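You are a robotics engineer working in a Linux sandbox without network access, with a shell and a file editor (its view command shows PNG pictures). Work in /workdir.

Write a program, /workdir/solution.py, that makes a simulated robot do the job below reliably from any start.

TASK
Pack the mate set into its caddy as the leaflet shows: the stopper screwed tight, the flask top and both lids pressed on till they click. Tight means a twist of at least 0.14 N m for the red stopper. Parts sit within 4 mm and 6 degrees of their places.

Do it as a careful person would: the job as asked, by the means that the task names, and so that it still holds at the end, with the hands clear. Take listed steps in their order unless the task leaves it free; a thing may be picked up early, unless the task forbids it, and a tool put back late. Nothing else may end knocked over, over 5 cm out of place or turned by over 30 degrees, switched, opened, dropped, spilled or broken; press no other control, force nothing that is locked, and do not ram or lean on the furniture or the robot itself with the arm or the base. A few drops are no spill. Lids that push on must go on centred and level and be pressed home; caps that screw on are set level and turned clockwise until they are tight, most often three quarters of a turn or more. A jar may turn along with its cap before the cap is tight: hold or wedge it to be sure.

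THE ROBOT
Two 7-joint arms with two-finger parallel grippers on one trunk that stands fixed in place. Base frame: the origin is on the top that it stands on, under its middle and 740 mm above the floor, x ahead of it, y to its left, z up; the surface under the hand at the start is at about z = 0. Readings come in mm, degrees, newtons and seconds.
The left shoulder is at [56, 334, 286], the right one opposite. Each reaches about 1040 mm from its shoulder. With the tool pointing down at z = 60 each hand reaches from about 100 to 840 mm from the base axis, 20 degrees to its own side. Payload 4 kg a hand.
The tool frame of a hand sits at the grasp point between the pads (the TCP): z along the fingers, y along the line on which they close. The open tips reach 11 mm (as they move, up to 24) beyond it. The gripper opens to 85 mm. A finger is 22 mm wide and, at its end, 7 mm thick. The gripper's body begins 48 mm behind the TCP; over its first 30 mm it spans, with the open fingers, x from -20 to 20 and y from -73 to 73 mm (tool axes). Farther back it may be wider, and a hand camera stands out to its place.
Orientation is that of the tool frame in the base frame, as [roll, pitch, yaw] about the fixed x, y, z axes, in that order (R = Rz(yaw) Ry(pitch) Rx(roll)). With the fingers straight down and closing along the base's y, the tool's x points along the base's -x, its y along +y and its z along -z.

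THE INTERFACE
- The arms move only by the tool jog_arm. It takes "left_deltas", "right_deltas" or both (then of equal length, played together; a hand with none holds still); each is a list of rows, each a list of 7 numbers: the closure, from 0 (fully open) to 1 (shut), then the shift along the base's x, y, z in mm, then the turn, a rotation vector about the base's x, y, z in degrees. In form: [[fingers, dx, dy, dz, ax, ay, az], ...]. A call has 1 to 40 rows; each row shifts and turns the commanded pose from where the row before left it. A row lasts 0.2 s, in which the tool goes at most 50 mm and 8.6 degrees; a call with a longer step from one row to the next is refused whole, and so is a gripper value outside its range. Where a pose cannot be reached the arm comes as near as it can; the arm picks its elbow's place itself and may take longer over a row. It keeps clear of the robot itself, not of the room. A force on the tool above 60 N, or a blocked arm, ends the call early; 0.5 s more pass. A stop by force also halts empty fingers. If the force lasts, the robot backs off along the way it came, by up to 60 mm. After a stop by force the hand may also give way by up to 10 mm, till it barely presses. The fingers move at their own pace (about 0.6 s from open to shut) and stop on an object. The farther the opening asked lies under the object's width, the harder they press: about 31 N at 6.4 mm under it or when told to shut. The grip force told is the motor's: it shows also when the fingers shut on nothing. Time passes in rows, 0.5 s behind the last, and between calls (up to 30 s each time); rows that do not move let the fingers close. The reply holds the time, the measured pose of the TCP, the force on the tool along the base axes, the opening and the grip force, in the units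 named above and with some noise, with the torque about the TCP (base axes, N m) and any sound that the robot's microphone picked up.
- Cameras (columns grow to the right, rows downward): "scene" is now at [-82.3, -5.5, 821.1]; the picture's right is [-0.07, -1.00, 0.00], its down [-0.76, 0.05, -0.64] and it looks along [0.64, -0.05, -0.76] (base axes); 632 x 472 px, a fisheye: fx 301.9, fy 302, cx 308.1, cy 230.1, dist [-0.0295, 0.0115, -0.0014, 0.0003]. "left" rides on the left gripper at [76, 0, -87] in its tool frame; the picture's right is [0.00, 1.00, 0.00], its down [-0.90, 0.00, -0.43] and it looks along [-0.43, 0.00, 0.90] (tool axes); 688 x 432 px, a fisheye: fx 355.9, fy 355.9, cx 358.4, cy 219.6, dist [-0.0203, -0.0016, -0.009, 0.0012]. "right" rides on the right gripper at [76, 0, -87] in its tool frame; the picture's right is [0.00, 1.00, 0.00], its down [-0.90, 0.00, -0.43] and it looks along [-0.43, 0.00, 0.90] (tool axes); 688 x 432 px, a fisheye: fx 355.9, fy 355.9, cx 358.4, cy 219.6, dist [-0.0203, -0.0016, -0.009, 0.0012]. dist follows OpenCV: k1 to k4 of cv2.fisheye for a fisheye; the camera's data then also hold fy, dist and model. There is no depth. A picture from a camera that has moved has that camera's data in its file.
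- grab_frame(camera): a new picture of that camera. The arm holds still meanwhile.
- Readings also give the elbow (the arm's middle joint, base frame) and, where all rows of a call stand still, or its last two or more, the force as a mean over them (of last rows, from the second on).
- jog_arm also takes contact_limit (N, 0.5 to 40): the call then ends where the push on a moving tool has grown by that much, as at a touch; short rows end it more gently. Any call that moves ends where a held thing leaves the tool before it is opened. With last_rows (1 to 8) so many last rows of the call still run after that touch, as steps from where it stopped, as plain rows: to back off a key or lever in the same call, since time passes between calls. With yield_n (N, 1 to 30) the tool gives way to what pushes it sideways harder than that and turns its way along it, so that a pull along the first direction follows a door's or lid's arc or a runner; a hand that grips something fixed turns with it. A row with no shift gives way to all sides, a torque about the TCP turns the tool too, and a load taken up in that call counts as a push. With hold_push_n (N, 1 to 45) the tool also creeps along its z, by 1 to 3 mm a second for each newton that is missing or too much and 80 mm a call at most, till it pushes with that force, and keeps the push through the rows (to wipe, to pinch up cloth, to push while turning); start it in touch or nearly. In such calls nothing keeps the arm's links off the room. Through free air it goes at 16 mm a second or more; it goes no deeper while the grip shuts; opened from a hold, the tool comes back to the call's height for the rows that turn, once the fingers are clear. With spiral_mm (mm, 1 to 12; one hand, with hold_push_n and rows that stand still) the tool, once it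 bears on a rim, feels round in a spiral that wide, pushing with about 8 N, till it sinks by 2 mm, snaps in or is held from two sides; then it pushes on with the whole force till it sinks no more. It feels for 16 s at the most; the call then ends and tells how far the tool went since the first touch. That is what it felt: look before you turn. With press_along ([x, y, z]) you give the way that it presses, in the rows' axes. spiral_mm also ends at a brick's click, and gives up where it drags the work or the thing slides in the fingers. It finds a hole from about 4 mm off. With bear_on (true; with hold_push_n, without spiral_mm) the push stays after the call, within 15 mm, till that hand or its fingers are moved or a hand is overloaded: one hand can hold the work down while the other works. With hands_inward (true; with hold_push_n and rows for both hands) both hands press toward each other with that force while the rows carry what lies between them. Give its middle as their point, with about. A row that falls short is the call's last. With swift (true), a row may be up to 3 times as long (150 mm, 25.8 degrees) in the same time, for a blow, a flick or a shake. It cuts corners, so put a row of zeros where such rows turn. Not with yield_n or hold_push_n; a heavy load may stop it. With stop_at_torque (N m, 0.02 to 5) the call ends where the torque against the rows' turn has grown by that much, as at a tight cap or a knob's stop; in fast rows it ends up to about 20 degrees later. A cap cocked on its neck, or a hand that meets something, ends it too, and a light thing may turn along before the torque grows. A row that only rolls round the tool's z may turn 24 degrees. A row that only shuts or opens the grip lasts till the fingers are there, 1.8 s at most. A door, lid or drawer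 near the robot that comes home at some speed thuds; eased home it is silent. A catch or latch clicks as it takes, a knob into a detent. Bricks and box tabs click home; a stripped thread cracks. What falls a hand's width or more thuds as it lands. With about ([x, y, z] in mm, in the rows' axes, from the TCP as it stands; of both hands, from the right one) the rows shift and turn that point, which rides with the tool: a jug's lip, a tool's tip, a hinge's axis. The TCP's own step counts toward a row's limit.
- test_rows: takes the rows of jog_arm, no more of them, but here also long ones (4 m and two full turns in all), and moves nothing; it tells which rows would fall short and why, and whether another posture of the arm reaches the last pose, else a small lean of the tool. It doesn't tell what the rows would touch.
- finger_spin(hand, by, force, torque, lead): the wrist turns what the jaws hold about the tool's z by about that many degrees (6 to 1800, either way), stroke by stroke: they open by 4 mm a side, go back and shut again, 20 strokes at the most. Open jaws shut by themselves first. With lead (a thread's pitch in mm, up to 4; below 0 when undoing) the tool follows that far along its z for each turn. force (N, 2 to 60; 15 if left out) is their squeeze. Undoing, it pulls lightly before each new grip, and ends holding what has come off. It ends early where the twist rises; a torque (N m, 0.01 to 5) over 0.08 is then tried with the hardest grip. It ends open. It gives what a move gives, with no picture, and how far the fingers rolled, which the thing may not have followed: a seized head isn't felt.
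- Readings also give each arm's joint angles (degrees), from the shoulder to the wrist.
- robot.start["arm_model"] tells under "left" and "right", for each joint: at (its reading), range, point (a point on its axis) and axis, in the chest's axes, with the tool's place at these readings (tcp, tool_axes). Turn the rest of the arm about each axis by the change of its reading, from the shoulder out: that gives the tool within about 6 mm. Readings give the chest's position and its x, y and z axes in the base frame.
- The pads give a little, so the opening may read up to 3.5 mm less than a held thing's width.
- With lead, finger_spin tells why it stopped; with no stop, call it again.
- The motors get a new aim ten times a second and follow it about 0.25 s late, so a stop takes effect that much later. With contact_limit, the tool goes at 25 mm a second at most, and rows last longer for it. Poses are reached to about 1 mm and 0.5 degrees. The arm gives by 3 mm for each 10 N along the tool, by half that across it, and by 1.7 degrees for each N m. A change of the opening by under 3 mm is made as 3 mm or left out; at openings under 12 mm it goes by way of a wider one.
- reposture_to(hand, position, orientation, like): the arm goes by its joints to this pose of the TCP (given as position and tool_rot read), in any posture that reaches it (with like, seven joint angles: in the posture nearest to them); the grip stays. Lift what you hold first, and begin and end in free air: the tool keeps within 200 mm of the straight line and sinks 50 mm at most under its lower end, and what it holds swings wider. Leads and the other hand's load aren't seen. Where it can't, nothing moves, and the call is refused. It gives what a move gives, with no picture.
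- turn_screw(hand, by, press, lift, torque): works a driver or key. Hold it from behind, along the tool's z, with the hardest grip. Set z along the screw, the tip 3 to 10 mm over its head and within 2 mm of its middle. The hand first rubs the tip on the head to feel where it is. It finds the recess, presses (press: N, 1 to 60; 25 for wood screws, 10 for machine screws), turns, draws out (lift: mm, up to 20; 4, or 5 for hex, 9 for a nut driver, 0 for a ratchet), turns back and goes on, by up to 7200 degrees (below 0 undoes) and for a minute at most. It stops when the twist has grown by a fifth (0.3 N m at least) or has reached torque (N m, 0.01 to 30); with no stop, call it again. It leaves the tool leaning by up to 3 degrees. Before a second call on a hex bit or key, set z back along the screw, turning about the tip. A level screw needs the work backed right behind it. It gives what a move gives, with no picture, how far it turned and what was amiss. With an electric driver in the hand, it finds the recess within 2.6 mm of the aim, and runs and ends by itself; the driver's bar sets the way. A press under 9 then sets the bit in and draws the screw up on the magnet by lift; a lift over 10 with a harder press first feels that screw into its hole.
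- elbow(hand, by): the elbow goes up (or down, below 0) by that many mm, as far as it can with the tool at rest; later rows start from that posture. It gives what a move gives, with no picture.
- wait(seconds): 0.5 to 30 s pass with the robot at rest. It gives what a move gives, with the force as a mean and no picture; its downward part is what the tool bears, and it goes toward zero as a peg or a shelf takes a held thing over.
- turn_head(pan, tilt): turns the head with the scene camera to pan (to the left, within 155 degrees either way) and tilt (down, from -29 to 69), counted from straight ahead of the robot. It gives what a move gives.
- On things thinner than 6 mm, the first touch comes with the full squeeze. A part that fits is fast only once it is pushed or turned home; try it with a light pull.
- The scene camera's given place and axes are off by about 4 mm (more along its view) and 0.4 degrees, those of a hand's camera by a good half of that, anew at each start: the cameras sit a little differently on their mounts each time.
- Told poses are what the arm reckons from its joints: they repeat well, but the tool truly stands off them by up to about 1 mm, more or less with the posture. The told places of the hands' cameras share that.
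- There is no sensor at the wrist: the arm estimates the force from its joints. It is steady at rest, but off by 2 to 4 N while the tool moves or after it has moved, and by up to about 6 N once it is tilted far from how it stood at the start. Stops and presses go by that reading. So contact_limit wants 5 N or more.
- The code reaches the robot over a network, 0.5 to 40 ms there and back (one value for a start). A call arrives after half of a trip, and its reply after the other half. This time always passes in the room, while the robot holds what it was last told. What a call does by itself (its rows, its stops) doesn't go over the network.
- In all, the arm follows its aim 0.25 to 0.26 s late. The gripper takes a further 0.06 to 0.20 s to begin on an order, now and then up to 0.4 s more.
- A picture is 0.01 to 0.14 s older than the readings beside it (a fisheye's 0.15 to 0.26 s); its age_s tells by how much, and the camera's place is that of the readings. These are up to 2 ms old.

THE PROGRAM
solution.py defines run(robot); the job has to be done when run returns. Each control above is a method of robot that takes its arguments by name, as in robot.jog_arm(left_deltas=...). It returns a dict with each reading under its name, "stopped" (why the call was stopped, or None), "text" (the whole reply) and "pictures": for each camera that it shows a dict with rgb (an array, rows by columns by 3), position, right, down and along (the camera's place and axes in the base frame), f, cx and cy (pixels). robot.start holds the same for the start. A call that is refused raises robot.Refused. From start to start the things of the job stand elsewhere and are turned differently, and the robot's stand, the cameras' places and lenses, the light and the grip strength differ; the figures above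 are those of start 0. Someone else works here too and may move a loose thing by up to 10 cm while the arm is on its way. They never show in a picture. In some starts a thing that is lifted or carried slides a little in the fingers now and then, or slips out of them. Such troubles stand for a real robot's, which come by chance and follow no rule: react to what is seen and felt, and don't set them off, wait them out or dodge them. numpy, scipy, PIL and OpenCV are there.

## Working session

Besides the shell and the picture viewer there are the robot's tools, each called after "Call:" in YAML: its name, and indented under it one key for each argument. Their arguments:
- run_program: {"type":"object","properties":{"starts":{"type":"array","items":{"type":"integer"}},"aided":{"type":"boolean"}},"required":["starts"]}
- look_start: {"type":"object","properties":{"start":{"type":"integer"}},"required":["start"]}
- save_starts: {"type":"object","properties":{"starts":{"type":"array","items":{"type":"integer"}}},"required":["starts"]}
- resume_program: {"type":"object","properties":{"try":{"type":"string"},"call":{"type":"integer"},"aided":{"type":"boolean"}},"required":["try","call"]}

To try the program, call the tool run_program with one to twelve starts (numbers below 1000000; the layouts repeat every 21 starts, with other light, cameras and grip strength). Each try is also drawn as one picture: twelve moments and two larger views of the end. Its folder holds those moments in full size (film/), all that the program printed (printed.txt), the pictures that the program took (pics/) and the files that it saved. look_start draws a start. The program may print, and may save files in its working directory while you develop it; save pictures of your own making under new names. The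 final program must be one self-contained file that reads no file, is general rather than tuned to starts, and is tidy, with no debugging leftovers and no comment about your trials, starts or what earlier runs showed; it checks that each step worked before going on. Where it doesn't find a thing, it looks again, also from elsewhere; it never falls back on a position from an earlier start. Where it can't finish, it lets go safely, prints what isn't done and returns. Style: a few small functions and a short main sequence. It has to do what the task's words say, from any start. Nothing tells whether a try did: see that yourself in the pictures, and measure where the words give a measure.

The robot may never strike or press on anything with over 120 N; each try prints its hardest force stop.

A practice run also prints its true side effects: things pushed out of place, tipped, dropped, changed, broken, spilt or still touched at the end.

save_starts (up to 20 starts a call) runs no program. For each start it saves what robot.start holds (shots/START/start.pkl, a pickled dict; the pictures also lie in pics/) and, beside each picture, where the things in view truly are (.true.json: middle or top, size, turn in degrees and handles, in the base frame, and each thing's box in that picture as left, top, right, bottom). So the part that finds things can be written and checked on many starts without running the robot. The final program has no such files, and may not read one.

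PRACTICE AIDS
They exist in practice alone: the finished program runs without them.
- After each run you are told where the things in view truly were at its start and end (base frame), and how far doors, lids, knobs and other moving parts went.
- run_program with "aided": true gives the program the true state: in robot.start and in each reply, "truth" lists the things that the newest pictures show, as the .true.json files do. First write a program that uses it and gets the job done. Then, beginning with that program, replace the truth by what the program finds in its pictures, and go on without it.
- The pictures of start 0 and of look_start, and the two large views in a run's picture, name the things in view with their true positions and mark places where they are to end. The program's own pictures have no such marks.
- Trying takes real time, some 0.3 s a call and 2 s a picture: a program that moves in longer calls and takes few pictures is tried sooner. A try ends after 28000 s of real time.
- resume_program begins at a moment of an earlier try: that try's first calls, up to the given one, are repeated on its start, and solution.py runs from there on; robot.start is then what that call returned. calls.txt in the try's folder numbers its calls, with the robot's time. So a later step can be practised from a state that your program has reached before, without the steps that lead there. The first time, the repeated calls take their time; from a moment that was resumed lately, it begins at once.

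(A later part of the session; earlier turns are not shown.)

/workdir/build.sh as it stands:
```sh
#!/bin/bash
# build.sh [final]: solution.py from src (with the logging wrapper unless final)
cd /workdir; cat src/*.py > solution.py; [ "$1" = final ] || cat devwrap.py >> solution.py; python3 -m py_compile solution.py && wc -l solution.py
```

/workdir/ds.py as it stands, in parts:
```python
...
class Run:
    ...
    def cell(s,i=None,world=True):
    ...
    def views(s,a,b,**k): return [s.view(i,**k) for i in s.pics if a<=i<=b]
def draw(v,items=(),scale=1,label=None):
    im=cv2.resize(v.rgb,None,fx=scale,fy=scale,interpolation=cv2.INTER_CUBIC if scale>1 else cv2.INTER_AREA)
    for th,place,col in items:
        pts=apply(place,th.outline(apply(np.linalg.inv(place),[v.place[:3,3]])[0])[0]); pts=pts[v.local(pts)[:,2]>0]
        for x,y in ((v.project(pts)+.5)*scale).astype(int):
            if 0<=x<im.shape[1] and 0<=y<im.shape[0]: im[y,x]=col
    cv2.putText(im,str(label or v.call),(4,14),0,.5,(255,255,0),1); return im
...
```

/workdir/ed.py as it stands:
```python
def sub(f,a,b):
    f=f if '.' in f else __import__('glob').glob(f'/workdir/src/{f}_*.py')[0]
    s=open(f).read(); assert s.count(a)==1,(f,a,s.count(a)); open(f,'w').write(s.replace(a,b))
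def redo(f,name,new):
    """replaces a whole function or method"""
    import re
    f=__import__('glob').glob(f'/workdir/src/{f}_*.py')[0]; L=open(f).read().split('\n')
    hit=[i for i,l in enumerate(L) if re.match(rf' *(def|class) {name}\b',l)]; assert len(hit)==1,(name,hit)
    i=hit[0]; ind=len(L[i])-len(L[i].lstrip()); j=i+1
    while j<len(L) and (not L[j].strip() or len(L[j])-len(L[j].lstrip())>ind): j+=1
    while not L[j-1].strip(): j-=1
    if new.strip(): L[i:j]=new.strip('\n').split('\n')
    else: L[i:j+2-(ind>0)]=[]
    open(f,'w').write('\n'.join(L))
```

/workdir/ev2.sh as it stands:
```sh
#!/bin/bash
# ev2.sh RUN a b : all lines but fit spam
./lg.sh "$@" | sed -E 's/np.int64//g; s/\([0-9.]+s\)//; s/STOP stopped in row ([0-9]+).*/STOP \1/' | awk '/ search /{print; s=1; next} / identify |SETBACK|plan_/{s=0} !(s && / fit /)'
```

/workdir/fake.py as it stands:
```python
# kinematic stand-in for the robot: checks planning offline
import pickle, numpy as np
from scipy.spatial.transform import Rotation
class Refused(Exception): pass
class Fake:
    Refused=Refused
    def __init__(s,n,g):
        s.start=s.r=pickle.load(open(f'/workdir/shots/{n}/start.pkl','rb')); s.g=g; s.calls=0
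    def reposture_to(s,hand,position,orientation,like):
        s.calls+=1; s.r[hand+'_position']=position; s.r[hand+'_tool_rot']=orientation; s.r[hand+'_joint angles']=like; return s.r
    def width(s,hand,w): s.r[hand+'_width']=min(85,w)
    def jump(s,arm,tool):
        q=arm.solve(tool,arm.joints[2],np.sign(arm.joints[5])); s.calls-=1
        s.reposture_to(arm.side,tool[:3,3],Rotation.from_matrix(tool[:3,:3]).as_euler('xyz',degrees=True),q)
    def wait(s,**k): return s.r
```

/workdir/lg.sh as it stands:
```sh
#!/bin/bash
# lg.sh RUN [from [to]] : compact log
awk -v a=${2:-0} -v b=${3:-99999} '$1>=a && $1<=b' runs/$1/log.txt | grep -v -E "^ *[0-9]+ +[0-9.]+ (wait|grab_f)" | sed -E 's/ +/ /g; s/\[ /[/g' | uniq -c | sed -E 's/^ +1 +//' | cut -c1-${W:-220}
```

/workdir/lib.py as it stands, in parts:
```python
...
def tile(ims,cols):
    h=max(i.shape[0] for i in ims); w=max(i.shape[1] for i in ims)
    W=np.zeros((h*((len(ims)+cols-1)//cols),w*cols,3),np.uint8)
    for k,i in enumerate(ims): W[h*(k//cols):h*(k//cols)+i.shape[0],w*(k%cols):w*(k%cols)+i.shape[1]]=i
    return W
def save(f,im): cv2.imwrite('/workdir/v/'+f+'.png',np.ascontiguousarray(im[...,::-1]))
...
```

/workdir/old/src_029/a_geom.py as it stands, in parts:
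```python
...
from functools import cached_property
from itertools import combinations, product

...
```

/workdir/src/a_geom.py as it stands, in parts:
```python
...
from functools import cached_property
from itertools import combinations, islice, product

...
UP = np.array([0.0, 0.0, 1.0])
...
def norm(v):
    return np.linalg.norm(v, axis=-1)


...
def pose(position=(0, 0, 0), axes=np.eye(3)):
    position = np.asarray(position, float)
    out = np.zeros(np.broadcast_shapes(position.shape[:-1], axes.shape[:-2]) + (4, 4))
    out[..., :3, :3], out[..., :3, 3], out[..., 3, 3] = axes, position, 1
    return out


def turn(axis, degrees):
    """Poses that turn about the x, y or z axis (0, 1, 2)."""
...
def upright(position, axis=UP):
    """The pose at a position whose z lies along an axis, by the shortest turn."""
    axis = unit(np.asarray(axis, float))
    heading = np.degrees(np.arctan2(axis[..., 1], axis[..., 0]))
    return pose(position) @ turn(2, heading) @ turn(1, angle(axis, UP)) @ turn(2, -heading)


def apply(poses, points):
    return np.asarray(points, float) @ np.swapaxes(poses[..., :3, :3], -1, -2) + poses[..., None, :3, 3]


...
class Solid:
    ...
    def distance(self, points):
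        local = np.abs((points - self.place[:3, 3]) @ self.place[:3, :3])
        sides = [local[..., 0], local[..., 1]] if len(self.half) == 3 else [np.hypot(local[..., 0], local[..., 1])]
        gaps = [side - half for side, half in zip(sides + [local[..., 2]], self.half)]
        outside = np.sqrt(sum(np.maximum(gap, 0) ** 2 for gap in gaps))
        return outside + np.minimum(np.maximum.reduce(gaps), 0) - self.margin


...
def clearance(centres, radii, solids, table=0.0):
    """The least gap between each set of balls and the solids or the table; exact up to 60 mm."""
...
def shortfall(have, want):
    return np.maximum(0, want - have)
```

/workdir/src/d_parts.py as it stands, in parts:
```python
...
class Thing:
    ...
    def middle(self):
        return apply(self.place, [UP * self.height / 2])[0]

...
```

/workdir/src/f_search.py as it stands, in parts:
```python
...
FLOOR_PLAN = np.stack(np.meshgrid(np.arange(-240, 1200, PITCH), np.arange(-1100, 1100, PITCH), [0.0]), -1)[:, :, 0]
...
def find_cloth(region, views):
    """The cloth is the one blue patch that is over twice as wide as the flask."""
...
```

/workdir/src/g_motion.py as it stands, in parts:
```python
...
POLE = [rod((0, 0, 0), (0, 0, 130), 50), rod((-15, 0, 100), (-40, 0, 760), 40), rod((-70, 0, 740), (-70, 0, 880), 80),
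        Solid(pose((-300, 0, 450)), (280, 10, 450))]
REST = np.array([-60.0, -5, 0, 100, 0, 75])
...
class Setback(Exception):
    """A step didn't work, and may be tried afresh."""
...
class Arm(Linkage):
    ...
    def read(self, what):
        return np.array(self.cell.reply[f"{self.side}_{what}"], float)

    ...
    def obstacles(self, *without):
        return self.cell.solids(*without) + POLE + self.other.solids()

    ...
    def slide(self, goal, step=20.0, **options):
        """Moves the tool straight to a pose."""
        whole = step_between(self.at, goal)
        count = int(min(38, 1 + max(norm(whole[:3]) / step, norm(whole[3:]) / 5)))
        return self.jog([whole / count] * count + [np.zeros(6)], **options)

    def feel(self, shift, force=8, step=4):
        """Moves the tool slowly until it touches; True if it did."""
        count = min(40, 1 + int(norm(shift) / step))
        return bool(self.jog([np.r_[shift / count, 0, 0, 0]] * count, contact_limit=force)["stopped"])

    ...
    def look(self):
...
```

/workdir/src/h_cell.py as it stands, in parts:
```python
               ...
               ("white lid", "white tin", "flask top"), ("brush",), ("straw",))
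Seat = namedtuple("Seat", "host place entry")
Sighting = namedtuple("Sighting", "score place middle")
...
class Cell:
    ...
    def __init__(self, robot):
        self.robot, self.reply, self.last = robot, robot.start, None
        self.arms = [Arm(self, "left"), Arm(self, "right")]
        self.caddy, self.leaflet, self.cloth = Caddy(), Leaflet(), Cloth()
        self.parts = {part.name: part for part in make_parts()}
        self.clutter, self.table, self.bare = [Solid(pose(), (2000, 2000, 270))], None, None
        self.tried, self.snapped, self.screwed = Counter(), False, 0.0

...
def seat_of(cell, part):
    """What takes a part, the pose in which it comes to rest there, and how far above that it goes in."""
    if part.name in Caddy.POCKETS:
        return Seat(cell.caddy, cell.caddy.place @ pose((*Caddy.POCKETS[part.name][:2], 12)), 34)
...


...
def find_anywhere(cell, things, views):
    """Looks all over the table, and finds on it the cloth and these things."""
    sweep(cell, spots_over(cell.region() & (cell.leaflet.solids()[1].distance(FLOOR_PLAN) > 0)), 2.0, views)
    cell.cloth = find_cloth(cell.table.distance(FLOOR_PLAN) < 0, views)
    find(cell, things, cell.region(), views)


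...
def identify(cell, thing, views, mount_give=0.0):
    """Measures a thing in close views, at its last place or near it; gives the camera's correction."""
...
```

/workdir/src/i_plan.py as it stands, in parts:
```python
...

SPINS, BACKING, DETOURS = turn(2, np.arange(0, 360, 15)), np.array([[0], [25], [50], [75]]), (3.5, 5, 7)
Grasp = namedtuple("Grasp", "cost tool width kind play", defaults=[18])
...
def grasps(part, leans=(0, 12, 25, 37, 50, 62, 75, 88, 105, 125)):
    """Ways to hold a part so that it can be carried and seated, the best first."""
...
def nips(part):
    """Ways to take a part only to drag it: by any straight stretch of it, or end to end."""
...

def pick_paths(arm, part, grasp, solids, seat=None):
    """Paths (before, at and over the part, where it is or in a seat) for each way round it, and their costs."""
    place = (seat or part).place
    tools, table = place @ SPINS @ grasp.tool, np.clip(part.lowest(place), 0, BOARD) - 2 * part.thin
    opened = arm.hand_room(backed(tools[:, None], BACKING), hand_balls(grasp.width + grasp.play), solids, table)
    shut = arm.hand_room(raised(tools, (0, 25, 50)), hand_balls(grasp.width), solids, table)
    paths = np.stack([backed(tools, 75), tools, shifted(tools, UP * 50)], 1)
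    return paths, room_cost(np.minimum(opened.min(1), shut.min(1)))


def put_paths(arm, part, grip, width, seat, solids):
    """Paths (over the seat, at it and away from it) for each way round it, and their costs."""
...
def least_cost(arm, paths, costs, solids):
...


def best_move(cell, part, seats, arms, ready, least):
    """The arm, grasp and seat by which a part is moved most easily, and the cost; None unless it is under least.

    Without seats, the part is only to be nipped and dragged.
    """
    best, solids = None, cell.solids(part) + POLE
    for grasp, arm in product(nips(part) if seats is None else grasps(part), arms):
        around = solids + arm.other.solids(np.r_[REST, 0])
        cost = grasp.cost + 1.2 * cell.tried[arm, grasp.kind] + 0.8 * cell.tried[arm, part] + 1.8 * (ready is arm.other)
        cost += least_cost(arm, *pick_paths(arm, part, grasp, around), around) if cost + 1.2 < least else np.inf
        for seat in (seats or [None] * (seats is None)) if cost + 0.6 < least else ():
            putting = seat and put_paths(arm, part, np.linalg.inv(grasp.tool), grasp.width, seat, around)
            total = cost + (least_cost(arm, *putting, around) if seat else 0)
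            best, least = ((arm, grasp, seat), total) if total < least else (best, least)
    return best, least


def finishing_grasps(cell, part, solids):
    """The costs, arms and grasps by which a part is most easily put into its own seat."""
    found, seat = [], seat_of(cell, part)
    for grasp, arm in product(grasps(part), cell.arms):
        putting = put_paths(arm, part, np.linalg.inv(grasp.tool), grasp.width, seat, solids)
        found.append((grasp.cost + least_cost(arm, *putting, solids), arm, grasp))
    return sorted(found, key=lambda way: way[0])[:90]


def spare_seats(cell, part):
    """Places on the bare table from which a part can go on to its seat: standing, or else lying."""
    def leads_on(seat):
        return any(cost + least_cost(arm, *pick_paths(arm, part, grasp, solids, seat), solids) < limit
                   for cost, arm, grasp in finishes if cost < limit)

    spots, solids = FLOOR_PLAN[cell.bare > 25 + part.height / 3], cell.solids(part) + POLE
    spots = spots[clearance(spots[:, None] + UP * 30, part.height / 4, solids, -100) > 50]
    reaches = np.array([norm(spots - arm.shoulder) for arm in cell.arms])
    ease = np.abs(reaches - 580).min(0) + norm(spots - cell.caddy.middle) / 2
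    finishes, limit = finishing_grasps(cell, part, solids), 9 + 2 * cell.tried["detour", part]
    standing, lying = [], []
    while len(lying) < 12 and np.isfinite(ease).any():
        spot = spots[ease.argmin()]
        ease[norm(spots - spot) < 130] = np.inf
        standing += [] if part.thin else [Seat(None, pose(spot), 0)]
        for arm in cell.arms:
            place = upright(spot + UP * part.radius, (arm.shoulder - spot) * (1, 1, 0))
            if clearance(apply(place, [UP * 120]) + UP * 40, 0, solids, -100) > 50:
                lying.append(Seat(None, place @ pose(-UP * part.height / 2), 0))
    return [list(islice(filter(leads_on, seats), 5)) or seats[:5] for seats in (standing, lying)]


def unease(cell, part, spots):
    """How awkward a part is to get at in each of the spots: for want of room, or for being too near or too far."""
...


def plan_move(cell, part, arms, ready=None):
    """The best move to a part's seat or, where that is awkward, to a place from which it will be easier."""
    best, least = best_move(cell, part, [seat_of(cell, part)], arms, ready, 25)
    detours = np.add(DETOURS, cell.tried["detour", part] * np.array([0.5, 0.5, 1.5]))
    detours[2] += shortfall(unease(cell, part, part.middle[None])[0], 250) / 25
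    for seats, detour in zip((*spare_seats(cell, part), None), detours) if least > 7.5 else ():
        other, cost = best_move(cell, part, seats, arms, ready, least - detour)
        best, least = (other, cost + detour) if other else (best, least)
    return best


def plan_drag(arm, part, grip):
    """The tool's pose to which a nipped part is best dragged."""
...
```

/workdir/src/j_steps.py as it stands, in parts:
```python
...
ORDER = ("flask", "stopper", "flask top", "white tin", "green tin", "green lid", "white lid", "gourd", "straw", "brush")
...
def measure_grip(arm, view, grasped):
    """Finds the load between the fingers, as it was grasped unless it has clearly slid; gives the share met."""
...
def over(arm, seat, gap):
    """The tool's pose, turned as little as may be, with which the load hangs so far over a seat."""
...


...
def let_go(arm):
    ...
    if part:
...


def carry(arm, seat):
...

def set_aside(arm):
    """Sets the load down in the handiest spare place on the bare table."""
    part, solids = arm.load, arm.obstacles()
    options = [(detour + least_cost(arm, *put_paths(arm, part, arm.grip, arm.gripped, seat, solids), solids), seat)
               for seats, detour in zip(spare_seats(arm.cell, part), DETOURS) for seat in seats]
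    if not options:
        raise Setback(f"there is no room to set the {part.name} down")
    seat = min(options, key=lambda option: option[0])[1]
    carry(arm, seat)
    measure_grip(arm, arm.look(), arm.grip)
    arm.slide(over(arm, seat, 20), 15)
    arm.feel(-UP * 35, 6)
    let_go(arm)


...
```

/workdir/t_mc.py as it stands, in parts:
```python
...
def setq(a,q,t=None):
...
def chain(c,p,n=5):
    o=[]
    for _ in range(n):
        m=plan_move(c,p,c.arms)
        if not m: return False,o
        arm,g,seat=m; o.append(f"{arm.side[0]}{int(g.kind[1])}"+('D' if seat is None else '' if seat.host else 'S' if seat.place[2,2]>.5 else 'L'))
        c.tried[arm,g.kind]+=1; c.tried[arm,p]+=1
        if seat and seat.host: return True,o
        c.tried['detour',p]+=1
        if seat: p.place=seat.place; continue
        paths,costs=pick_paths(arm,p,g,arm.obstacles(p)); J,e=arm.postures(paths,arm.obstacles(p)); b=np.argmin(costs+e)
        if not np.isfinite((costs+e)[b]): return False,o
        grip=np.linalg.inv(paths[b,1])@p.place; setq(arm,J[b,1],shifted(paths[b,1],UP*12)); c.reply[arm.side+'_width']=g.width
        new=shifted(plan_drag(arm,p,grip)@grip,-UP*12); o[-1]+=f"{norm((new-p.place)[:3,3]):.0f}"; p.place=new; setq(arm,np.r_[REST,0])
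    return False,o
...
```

```bash
cd /workdir; export OMP_NUM_THREADS=1 OPENBLAS_NUM_THREADS=1; ./ev2.sh 033_start105 552 566 | cut -c1-150; python - <<'E'
exec(open('bench.py').read())
R=Run('033_start105'); c=R.cell(); print(c.table.place[:2], [round(-c.table.distance(np.array(p,float))) for p in ((641,198,0),(697,417,0),(521,-3,0))])
V=R.views(556,575)[:2]; R=Run('033_start103'); V+=R.views(430,452)[:4]
save('a',tile([draw(v,scale=.7) for v in V],3))
E
./ev2.sh 033_start103 425 443 | cut -c1-150
```

```text
552 1258.2 jog_ar pack>move>pick>slide l p[696.6 413.9 192.8] F[-0.3 -0.1 1. ] w12.2
554 1259.2 measure_grip brush share 0.95 grip [1.3 0.4 134.1] was [-0.4 0. 133.8] tilted 0.6 [697.3 416.8 133.5] T3 err[0.3 -0.2 0.5] t3 
555 1261.9 repost carry>go>travel>hop l p[640.9 198.3 311. ] F[-0.7 -0.9 2.7] w0.0 q[13 41 -1 46 2 92 31] STOP stopped (left hand): the held thing lef
555 1261.9 SETBACK the brush slipped out of the fingers
556 1263.8 jog_ar recover>find_again>fingers l p[642.6 204.7 305.6] F[-2.1 0.3 2.2] w85.1 HEARD thud
557 1265.3 jog_ar recover>find_again>fingers r p[225.9 -615.9 372.8] F[-0.8 0. -2.3] w85.1 HEARD thud
558 1266.5 repost look_at>go>travel>hop l p[612.3 207.1 339.7] F[-0.7 0.7 -0.5] w85.1 q[12 35 0 52 -2 91 33]
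561 1270.7 repost look_at>go>travel>hop l p[613.1 206.2 339.9] F[-0.1 0.2 1.7] w85.1 q[12 35 2 52 -2 91 -11]
562 1273.7 repost look_at>go>travel>hop l p[613.3 206. 339.3] F[-1.3 0.5 1.8] w85.1 q[12 35 2 52 -3 90 -56]
563 1277.4 repost look_at>go>travel>hop l p[613.1 207.6 339.5] F[0. 0.6 1.6] w85.1 q[12 34 2 52 -3 90 -101]
564 1280.4 repost look_at>go>travel>hop l p[612.6 207.3 339.6] F[-1.9 -0.5 1.1] w85.1 q[13 34 3 53 -3 90 -146]
566 1281.4 search brush v2 [0.39, 0.38, 0.36, 0.36] [581.7 104. 84.3] T3 err[-249.3 59. 818.3] t89 
[[  0.7  -0.7   0.  372. ]
 [  0.7   0.7   0.  220. ]] [197, 299, 136]
426 970.8 fit gourd v3 share 0.78 [717.7 75.5 43.1] T11 err[-0.3 0.5 0.1] t13 
427 972.2 jog_ar move>pick>reach_for>slide l p[698.7 76.3 135.5] F[-1.9 1.2 0. ] w72.0
428 975.0 jog_ar move>pick>reach_for>slide l p[709.1 75.6 85.2] F[-2.1 0.4 0.5] w72.0
429 976.3 jog_ar move>pick>reach_for>fingers l p[709.1 75.5 85.6] F[-2.2 0.4 0.5] w51.6
430 978.0 jog_ar pack>move>pick>slide l p[709.7 75.6 135.8] F[-3.1 -0.8 -0.6] w51.6
432 979.1 measure_grip gourd share 0.81 grip [0.1 0.6 82. ] was [0.4 0. 82.4] tilted 0.2 [718.9 75. 93.4] T12 err[-0.1 -1. 0.4] t12 
433 982.0 repost carry>go>travel>hop l p[566.3 286.6 236. ] F[-2.1 0.3 1.1] w0.0 q[5 30 1 80 0 70 -90] STOP stopped (left hand): the held thing left t
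433 982.0 SETBACK the gourd slipped out of the fingers
434 983.7 jog_ar recover>find_again>fingers l p[567. 286.8 235.4] F[-2.9 1.2 0.7] w84.8
435 985.1 jog_ar recover>find_again>fingers r p[226.2 -615.3 372.8] F[1.3 0. 0. ] w85.2
436 987.7 repost look_at>go>travel>hop l p[563.1 243.5 339.4] F[-2.4 0.7 -0.1] w84.8 q[7 29 -1 62 -2 91 -54]
439 992.6 repost look_at>go>travel>hop l p[569.7 232.1 339. ] F[-2.2 -0.1 0.3] w84.8 q[10 29 -1 62 1 89 4]
440 996.2 repost look_at>go>travel>hop l p[576.7 221. 339.8] F[-2.3 0.3 1.6] w84.8 q[13 29 -1 62 3 88 61]
442 997.2 search gourd v2 [0.37, 0.36, 0.34, 0.33] [597.7 411.7 36.2] T104 err[45.7 119.7 -22.8] t50 
443 1000.4 repost look_at>go>travel>hop l p[585.1 264.9 340.9] F[-2.5 -0.5 0.3] w84.8 q[8 29 -1 61 3 88 21]
```

View /workdir/v/a.png

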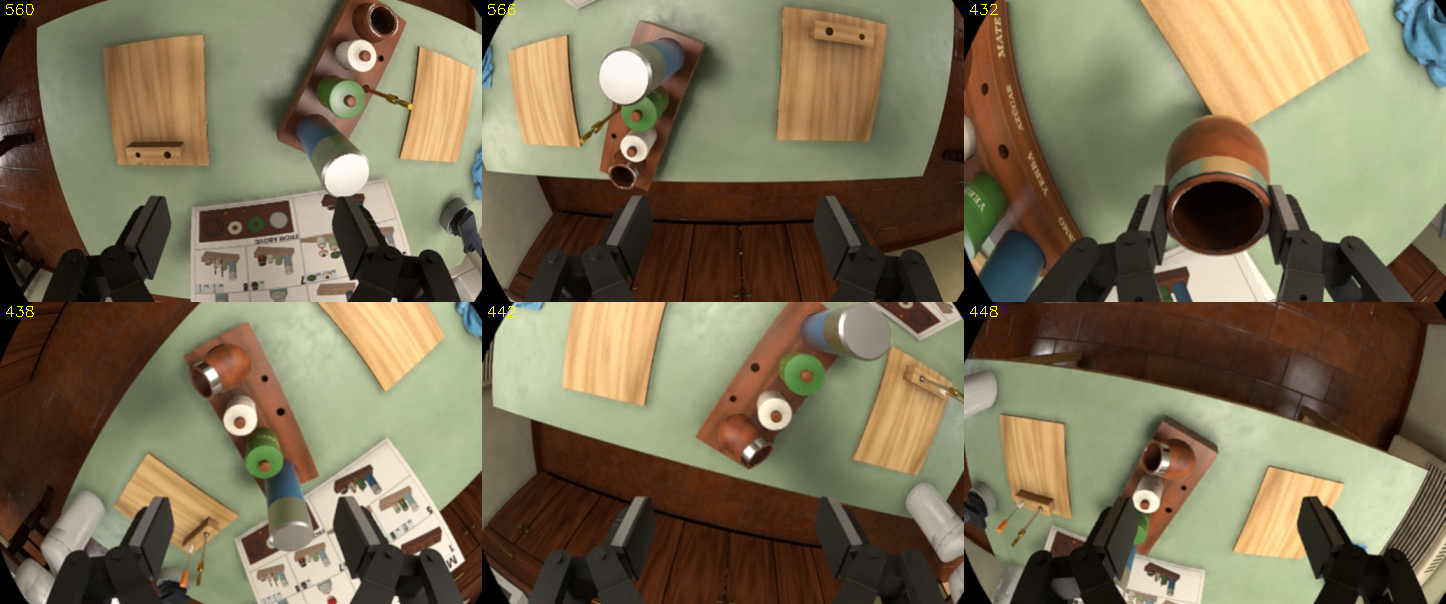

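```bash
cd /workdir; sed -n 1,95p src/e_vision.py
```

```text
# ---------------------------------------------------------------- measuring by edges

def unblocked(local, balls):
    """Whether the sight from a camera to points passes some balls; all in the camera's frame."""
    balls = balls[balls[:, 2] > 0.3 * norm(balls[:, :3])]
    along = np.minimum(unit(local) @ balls[:, :3].T, norm(local)[..., None])
    return (norm(balls[:, :3]) ** 2 - along ** 2 > (balls[:, 3] + 2.5) ** 2).all(-1)


def softened(rgb):
    return cv2.GaussianBlur(cv2.cvtColor(rgb / np.float32(255), cv2.COLOR_RGB2Lab), (0, 0), 0.7)


class Balance:
    """Learns a camera's colour cast from the commonest colour on the table."""

    CASTS = np.stack(np.meshgrid(*[np.linspace(-0.3, 0.3, 61)] * 2, indexing="ij"), -1)
    ODDS = np.exp(-(CASTS @ (1, -1) / 0.24) ** 2 - (CASTS @ (1, 1) / 0.12) ** 2)

    def __init__(self):
        self.counts = self.ODDS.copy()

    def gains(self, view, spots):
        """Takes in what a view shows at spots on the table, and gives the gains for red, green and blue."""
        spots = spots[view.sees(spots + UP * 3)]
        colours = view.sample(view.rgb, view.project(spots)) if len(spots) else np.zeros((0, 3))
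        colours = colours[(colours.min(1) > 40) & (colours.max(1) < 250)] / TABLE_COLOUR
        self.counts += np.histogram2d(*np.log(colours[:, ::2] / colours[:, 1:2]).T, 61, [(-0.305, 0.305)] * 2)[0]
        red, blue = self.CASTS.reshape(-1, 2)[np.argmax(cv2.GaussianBlur(self.counts, (0, 0), 1.5) * self.ODDS)]
        return np.exp(np.float32([-red, 0, -blue]))


class View:
    """A fisheye picture, the poses of its camera and its hand, and the balls (x, y, z, radius) that block its sight."""

    def __init__(self, picture, place, balls, tool=None):
        self.place, self.tool, self.rgb, self.gains = place, tool, picture["rgb"], np.ones(3, np.float32)
        balls = np.c_[self.local(balls[:, :3]), balls[:, 3]]
        self.blockers = balls[balls[:, 2] > 0.3 * norm(balls[:, :3])]
        self.focal, self.centre = np.array([picture["f"], picture["fy"]]), np.array([picture["cx"], picture["cy"]])
        self.bend = np.r_[picture["dist"][::-1], 1]
        self.grain = max(0.35, np.percentile(norm(np.diff(softened(self.rgb)[::3, 100:-100], axis=1)), 35))

    @cached_property
    def lab(self):
        return softened(self.rgb)

    def local(self, points):
        return (points - self.place[:3, 3]) @ self.place[:3, :3]

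    def pixels(self, local):
        off = np.maximum(np.hypot(local[..., 0], local[..., 1]), 1e-6)
        theta = np.arctan2(off, local[..., 2])
        return self.centre + self.focal * local[..., :2] * (theta * np.polyval(self.bend, theta ** 2) / off)[..., None]

    def project(self, points):
        return self.pixels(self.local(points))

    def sees(self, points, solids=()):
        local = self.local(points)
        pixels, size = self.pixels(local), np.array(self.rgb.shape[1::-1])
        seen = (pixels > 4).all(-1) & (pixels < size - 5).all(-1) & (local[..., 2] > 0.56 * norm(local))
        rays = points[..., None, :] + unit(self.place[:3, 3] - points)[..., None, :] * np.arange(2.0, 300, 9)[:, None]
        return seen & unblocked(local, self.blockers) & (clearance(rays, 0, solids, table=-100) > 1.5)

    @cached_property
    def maps(self):
        """Layers from 0 to 255: edges in eight directions, then each paint."""
        dx, dy = (cv2.Sobel(softened(self.rgb), -1, *way) / 4 for way in ((1, 0), (0, 1)))
        strong = np.maximum(np.sqrt((dx * dx + dy * dy).sum(-1)) / self.grain - 2, 0)
        normal = np.arctan2(2 * (dx * dy).sum(-1), (dx * dx - dy * dy).sum(-1))
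        layers = []
        for a in np.arange(8, dtype=np.float32) * np.pi / 4:
            edge = cv2.dilate(strong / (strong + 10) * np.maximum(np.cos(normal - a), 0) ** 2, np.ones((3, 3)))
            layers.append(1.6 * cv2.GaussianBlur(edge, (0, 0), 1.2) - cv2.blur(edge, (21, 21)))
        colours = np.minimum(self.rgb * self.gains / self.gains.min() / 255, 1)
        hue, rich, _ = cv2.split(cv2.cvtColor(cv2.GaussianBlur(colours, (0, 0), 0.8), cv2.COLOR_RGB2HSV))
        for low, high, pale, deep in PAINTS.values():
            off_hue = np.radians(np.maximum(np.abs(wrap(hue - (low + high) / 2)) - (high - low) / 2, 0)) * rich
            layers.append(np.exp(-(off_hue ** 2 + (rich - np.clip(rich, pale, deep)) ** 2) / 0.045 ** 2))
            layers[-1][(pale == 0) & (self.rgb.max(-1) > 249) & (rich > 0.1)] *= 0.4
        return np.array([np.uint8(255 * np.clip(layer, 0, 1)) for layer in layers])

    def mask(self, things):
        """Leaves the robot and these things out of a search."""
        self.free = np.zeros(self.rgb.shape[:2], np.uint8)
        cv2.circle(self.free, self.centre.astype(int).tolist(), int(self.focal[0] * 0.96), 1, -1)
        for *centre, radius in self.blockers:
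            size = self.focal[0] * np.arcsin(min(1, (radius + 2.5) / norm(centre)))
            cv2.circle(self.free, self.pixels(np.array(centre)).astype(int).tolist(), int(size), 0, -1)
        for thing in things:
            local, cover = self.local(thing.hull()), np.zeros_like(self.free)
            if (local[:, 2] > 0).sum() > 2:
```

```bash
cd /workdir; export OMP_NUM_THREADS=1 OPENBLAS_NUM_THREADS=1; cat > /tmp/e.py <<'E'
exec(open('/workdir/ed.py').read())
sub('h','Seat = namedtuple("Seat", "host place entry")','Seat = namedtuple("Seat", "host place entry onward", defaults=[0, 0])')
sub('h','self.tried, self.snapped, self.screwed = Counter(), False, 0.0','self.tried, self.spares, self.snapped, self.screwed = Counter(), {}, False, 0.0')
sub('a','combinations, islice, product','combinations, product')
sub('i','SPINS, BACKING, DETOURS = turn(2, np.arange(0, 360, 15)), np.array([[0], [25], [50], [75]]), (3.5, 5, 7)','SPINS, BACKING = turn(2, np.arange(0, 360, 15)), np.array([[0], [25], [50], [75]])\nEASY, AWKWARD, HOPELESS = 7.5, 11.0, 32.0')
sub('i','''def pick_paths(arm, part, grasp, solids, seat=None):
    """Paths (before, at and over the part, where it is or in a seat) for each way round it, and their costs."""
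    place = (seat or part).place
''','''def pick_paths(arm, part, grasp, solids, place=None):
    """Paths (before, at and over the part, where it is or in another place) for each way round it, and their costs."""
    place = part.place if place is None else place
''')
redo('i','best_move','''
def put_cost(arm, part, grip, width, seat, solids):
    return least_cost(arm, *put_paths(arm, part, grip, width, seat, solids), solids) + seat.onward


def best_move(cell, part, seats, arms, ready, least):
    """The arm, grasp and seat by which a part is moved most easily, and the cost; None unless it is under least.

    Without seats, the part is only to be nipped and dragged.
    """
    best, solids, onward = None, cell.solids(part) + POLE, min((seat.onward + 0.6 for seat in seats), default=0)
    around = {arm: solids + arm.other.solids(np.r_[REST, 0]) for arm in arms}
    for grasp, arm in product(grasps(part) if seats else nips(part), arms):
        cost = grasp.cost + 1.2 * cell.tried[arm, grasp.kind] + 0.8 * cell.tried[arm, part] + 1.8 * (ready is arm.other)
        if cost + 0.6 + onward < least:
            cost += least_cost(arm, *pick_paths(arm, part, grasp, around[arm]), around[arm])
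            best, least = ((arm, grasp, None), cost) if not seats and cost < least else (best, least)
        for seat in seats:
            if cost + 0.6 + seat.onward < least:
                total = cost + put_cost(arm, part, np.linalg.inv(grasp.tool), grasp.width, seat, around[arm])
                best, least = ((arm, grasp, seat), total) if total < least else (best, least)
    return best, least
''')
redo('i','finishing_grasps','''
def spare_places(cell, part, solids):
    """Poses in which a part may be set down on the bare table, standing or lying."""
    spots, places = FLOOR_PLAN[cell.bare > 25 + part.height / 3], []
    spots = spots[clearance(spots[:, None] + UP * 30, part.height / 4, solids, -100) > 50]
    reaches = np.array([norm(spots - arm.shoulder) for arm in cell.arms])
    ease = np.abs(reaches - 580).min(0) + norm(spots - cell.caddy.middle) / 2
    while len(places) < 18 and np.isfinite(ease).any():
        spot = spots[ease.argmin()]
        ease[norm(spots - spot) < 130] = np.inf
        places += [] if part.thin else [pose(spot)]
        for arm in cell.arms:
            place = upright(spot + UP * part.radius, (arm.shoulder - spot) * (1, 1, 0))
            if clearance(apply(place, [UP * 120]) + UP * 40, 0, solids, -100) > 50:
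                places.append(place @ pose(-UP * part.height / 2))
    return places
''')
redo('i','spare_seats','''
def spare_seats(cell, part):
    """The spare places that a part has not been in yet, each with the cost of going on from there to its seat."""
    def onward(place):
        least = AWKWARD
        for cost, arm, grasp in finishes:
            if cost + 0.6 < least:
                least = min(least, cost + least_cost(arm, *pick_paths(arm, part, grasp, solids, place), solids))
        return least

    if not cell.spares.get(part):
        own, solids = seat_of(cell, part), cell.solids(part) + POLE
        finishes = [(grasp.cost + put_cost(arm, part, np.linalg.inv(grasp.tool), grasp.width, own, solids), arm, grasp)
                    for grasp, arm in product(grasps(part), cell.arms)]
        seats = [Seat(None, place, 0, onward(place)) for place in spare_places(cell, part, solids)]
        cell.spares[part] = sorted(seats, key=lambda seat: seat.onward)[:14]
    return cell.spares[part]
''')
redo('i','plan_move','''
def plan_move(cell, part, arms, ready=None):
    """The best move to a part's seat or, where that is awkward, to a place from which it will be easier."""
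    best, least = best_move(cell, part, [seat_of(cell, part)], arms, ready, HOPELESS)
    if least > EASY:
        detours = cell.tried["detour", part]
        dragging = AWKWARD + 1.5 * detours + shortfall(unease(cell, part, part.middle[None])[0], 250) / 25
        for seats, extra in ((spare_seats(cell, part), 0.5 * detours), ([], dragging)):
            other, cost = best_move(cell, part, seats, arms, ready, least - extra)
            best, least = (other, cost + extra) if other else (best, least)
    return best
''')
redo('j','set_aside','''
def set_aside(arm):
    """Sets the load down in the handiest spare place on the bare table."""
    part, seats = arm.load, spare_seats(arm.cell, arm.load)
    if not seats:
        raise Setback(f"there is no room to set the {part.name} down")
    seat = seats.pop(np.argmin([put_cost(arm, part, arm.grip, arm.gripped, seat, arm.obstacles()) for seat in seats]))
    carry(arm, seat)
    measure_grip(arm, arm.look(), arm.grip)
    arm.slide(over(arm, seat, 20), 15)
    arm.feel(-UP * 45, 6)
    let_go(arm)
''')
sub('h','''    cell.cloth = find_cloth(cell.table.distance(FLOOR_PLAN) < 0, views)''','''    cell.cloth, cell.spares = find_cloth(cell.table.distance(FLOOR_PLAN) < 0, views), {}''')
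E
python /tmp/e.py; ./build.sh; cat > t_100.py <<'E'
exec(open('t_mc.py').read().split("if __name__")[0])
R=Run('033_start100'); c=R.cell(294); p=c.parts['green tin']
for k in ORDER[:4]: q=c.parts[k]; q.place=seat_of(c,q).place; q.packed=True
for a in c.arms: setq(a,np.r_[REST,0])
V=R.views(286,294); 
for v in V: v.gains=np.ones(3,np.float32)
p.place=pose((643,79,26))@turn(1,90)@pose(-UP*50); identify(c,p,V); print(p.middle,p.place[:3,2])
t=time.process_time(); S=spare_seats(c,p); print(time.process_time()-t,[(s.place[:3,3].round().tolist(),round(s.onward,1)) for s in S])
for i in range(4):
    t=time.process_time(); print('direct',best_move(c,p,[seat_of(c,p)],c.arms,None,32)[1],'spare',best_move(c,p,S,c.arms,None,32)[1],'drag',best_move(c,p,[],c.arms,None,32)[1],unease(c,p,p.middle[None]),time.process_time()-t)
    t=time.process_time(); arm,g,seat=plan_move(c,p,c.arms); print(arm.side,g.kind,seat and (seat.place[:3,3],seat.onward),time.process_time()-t)
    if not seat or seat.host: break
    p.place=seat.place
E
python t_100.py
```

```text
1896 solution.pyTraceback (most recent call last):
  File "/workdir/t_100.py", line 7, in <module>
    p.place=pose((643,79,26))@turn(1,90)@pose(-UP*50); identify(c,p,V); print(p.middle,p.place[:3,2])
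                                                       ~~~~~~~~^^^^^^^
  File "/workdir/src/h_cell.py", line 235, in identify
    raise Missing(thing)
Missing: the green tin isn't where it was
```

```bash
cd /workdir; export OMP_NUM_THREADS=1 OPENBLAS_NUM_THREADS=1; sed -i 's/^for v in V: v.gains=.*/balance(c,V)/; s/^V=R.views(286,294); /V=R.views(286,294); print([v.call for v in V])/' t_100.py; python t_100.py
```

```text
[288, 294]Traceback (most recent call last):
  File "/workdir/t_100.py", line 7, in <module>
    p.place=pose((643,79,26))@turn(1,90)@pose(-UP*50); identify(c,p,V); print(p.middle,p.place[:3,2])
                                                       ~~~~~~~~^^^^^^^
  File "/workdir/src/h_cell.py", line 235, in identify
    raise Missing(thing)
Missing: the green tin isn't where it was
```

```bash
cd /workdir && ls && wc -l src/*.py && cat build.sh && cat t_100.py && cat t_mc.py
```

```text
__pycache__
bench.py
build.sh
data
devwrap.py
ds.py
ed.py
ev.sh
ev2.sh
fake.py
keep
keep.sh
lg.sh
lib.py
mkreplay.py
mont.py
old
par.sh
pics
runs
shots
sim.py
solution.py
src
start0
t_100.py
t_a.py
t_b.py
t_cloth.py
t_col.py
t_dbg.py
t_drops.py
t_far.py
t_far2.py
t_fit.py
t_grip0.py
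t_grip1.py
t_grip2.py
t_id.py
t_id2.py
t_lean.py
t_mc.py
t_mc2.py
t_mg.py
t_mkworld.py
t_moved.py
t_opt.py
t_plan.py
t_prof.py
t_prof2.py
t_r2.py
t_route.py
t_show.py
t_slide.py
t_slide2.py
t_snap.py
t_straw.py
t_straw2.py
t_straw3.py
t_straw4.py
t_straw5.py
t_surv.py
t_surv2.py
t_tab.py
t_thin.py
t_wb.py
truthtab.py
v
x_brush.py
  105 src/a_geom.py
   91 src/b_arm.py
  255 src/d_parts.py
  164 src/e_vision.py
  130 src/f_search.py
  252 src/g_motion.py
  286 src/h_cell.py
  186 src/i_plan.py
  345 src/j_steps.py
 1814 total
#!/bin/bash
# build.sh [final]: solution.py from src (with the logging wrapper unless final)
cd /workdir; cat src/*.py > solution.py; [ "$1" = final ] || cat devwrap.py >> solution.py; python3 -m py_compile solution.py && wc -l solution.py
exec(open('t_mc.py').read().split("if __name__")[0])
R=Run('033_start100'); c=R.cell(294); p=c.parts['green tin']
for k in ORDER[:4]: q=c.parts[k]; q.place=seat_of(c,q).place; q.packed=True
for a in c.arms: setq(a,np.r_[REST,0])
V=R.views(286,294); print([v.call for v in V])
balance(c,V)
p.place=pose((643,79,26))@turn(1,90)@pose(-UP*50); identify(c,p,V); print(p.middle,p.place[:3,2])
t=time.process_time(); S=spare_seats(c,p); print(time.process_time()-t,[(s.place[:3,3].round().tolist(),round(s.onward,1)) for s in S])
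for i in range(4):
    t=time.process_time(); print('direct',best_move(c,p,[seat_of(c,p)],c.arms,None,32)[1],'spare',best_move(c,p,S,c.arms,None,32)[1],'drag',best_move(c,p,[],c.arms,None,32)[1],unease(c,p,p.middle[None]),time.process_time()-t)
    t=time.process_time(); arm,g,seat=plan_move(c,p,c.arms); print(arm.side,g.kind,seat and (seat.place[:3,3],seat.onward),time.process_time()-t)
    if not seat or seat.host: break
    p.place=seat.place
# Monte Carlo: can a part in a random resting pose be brought to its seat (planning only)?
exec(open('bench.py').read())
def world(n):
    r=_R(); r.start=pickle.load(open(f'shots/{n}/start.pkl','rb')); c=Cell(r); c.reply=dict(r.start)
    W=pickle.load(open(f'data/world_{n}.pkl','rb')); c.table=Solid(W['table'],TABLE); c.bare=W['bare']; c.clutter=[Solid(p,h) for p,h in W['clutter']]
    for t in (c.leaflet,c.caddy,*c.parts.values()): t.place=W['places'][t.name]
    for a in c.arms: setq(a,np.r_[REST,0])
    return c
def setq(a,q,t=None):
    t=a.frames(q)[2] if t is None else t
    a.cell.reply.update({a.side+'_joint angles':q,a.side+'_position':t[:3,3],a.side+'_tool_rot':Rotation.from_matrix(t[:3,:3]).as_euler('xyz',degrees=True)})
def sample(seed):
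    d=np.random.default_rng(seed); c=world(int(d.integers(20))); k=int(d.integers(10)); p=c.parts[ORDER[k]]; home=p.middle
    for name in ORDER[:k]: q=c.parts[name]; q.place=seat_of(c,q).place; q.packed=True
    for _ in range(200):
        ways=p.stances(); w=int(d.choice([0,1,1,1,len(ways)-1])) or int(p.thin); way=ways[w][0]
        spot=(home+(c.caddy.middle-home)*d.random())*(1,1,0)+np.r_[d.normal(0,80,2),0]
        pl=pose(spot)@turn(2,d.uniform(0,360))@shifted(way,-UP*BOARD/2); b=p.balls(pl)
        room=clearance(b[None,:,:3],b[:,3],c.solids(p)+POLE+[a.solids()[0] for a in c.arms],-100)[0]
        if room>0 and c.table.distance(spot)<0: p.place=pl; return c,p,room
def chain(c,p,n=5):
    o=[]
    for _ in range(n):
        m=plan_move(c,p,c.arms)
        if not m: return False,o
        arm,g,seat=m; o.append(f"{arm.side[0]}{int(g.kind[1])}"+('D' if seat is None else '' if seat.host else 'S' if seat.place[2,2]>.5 else 'L'))
        c.tried[arm,g.kind]+=1; c.tried[arm,p]+=1
        if seat and seat.host: return True,o
        c.tried['detour',p]+=1
        if seat: p.place=seat.place; continue
        paths,costs=pick_paths(arm,p,g,arm.obstacles(p)); J,e=arm.postures(paths,arm.obstacles(p)); b=np.argmin(costs+e)
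        if not np.isfinite((costs+e)[b]): return False,o
        grip=np.linalg.inv(paths[b,1])@p.place; setq(arm,J[b,1],shifted(paths[b,1],UP*12)); c.reply[arm.side+'_width']=g.width
        new=shifted(plan_drag(arm,p,grip)@grip,-UP*12); o[-1]+=f"{norm((new-p.place)[:3,3]):.0f}"; p.place=new; setq(arm,np.r_[REST,0])
    return False,o
if __name__=='__main__':
    good=n=0
    for seed in (range(*map(int,sys.argv[1:4])) if sys.argv[1]!='only' else map(int,sys.argv[2:])):
        c,p,room=sample(seed); t0=time.process_time(); s=f"{seed} {p.name} T{angle(p.place[:3,2],UP):.0f} at {p.middle[:2].round()} room {min(room,99):.0f} dcad {c.caddy.solids()[0].distance(p.middle):.0f} dcol {min(norm((p.middle-a.shoulder)[:2]) for a in c.arms):.0f}"
        ok,o=chain(c,p); good+=ok; n+=1
        if not ok or len(o)>2: print('ok  ' if ok else 'FAIL',s,*o,f'{time.process_time()-t0:.0f}s',flush=True)
    print(good,'of',n)
```

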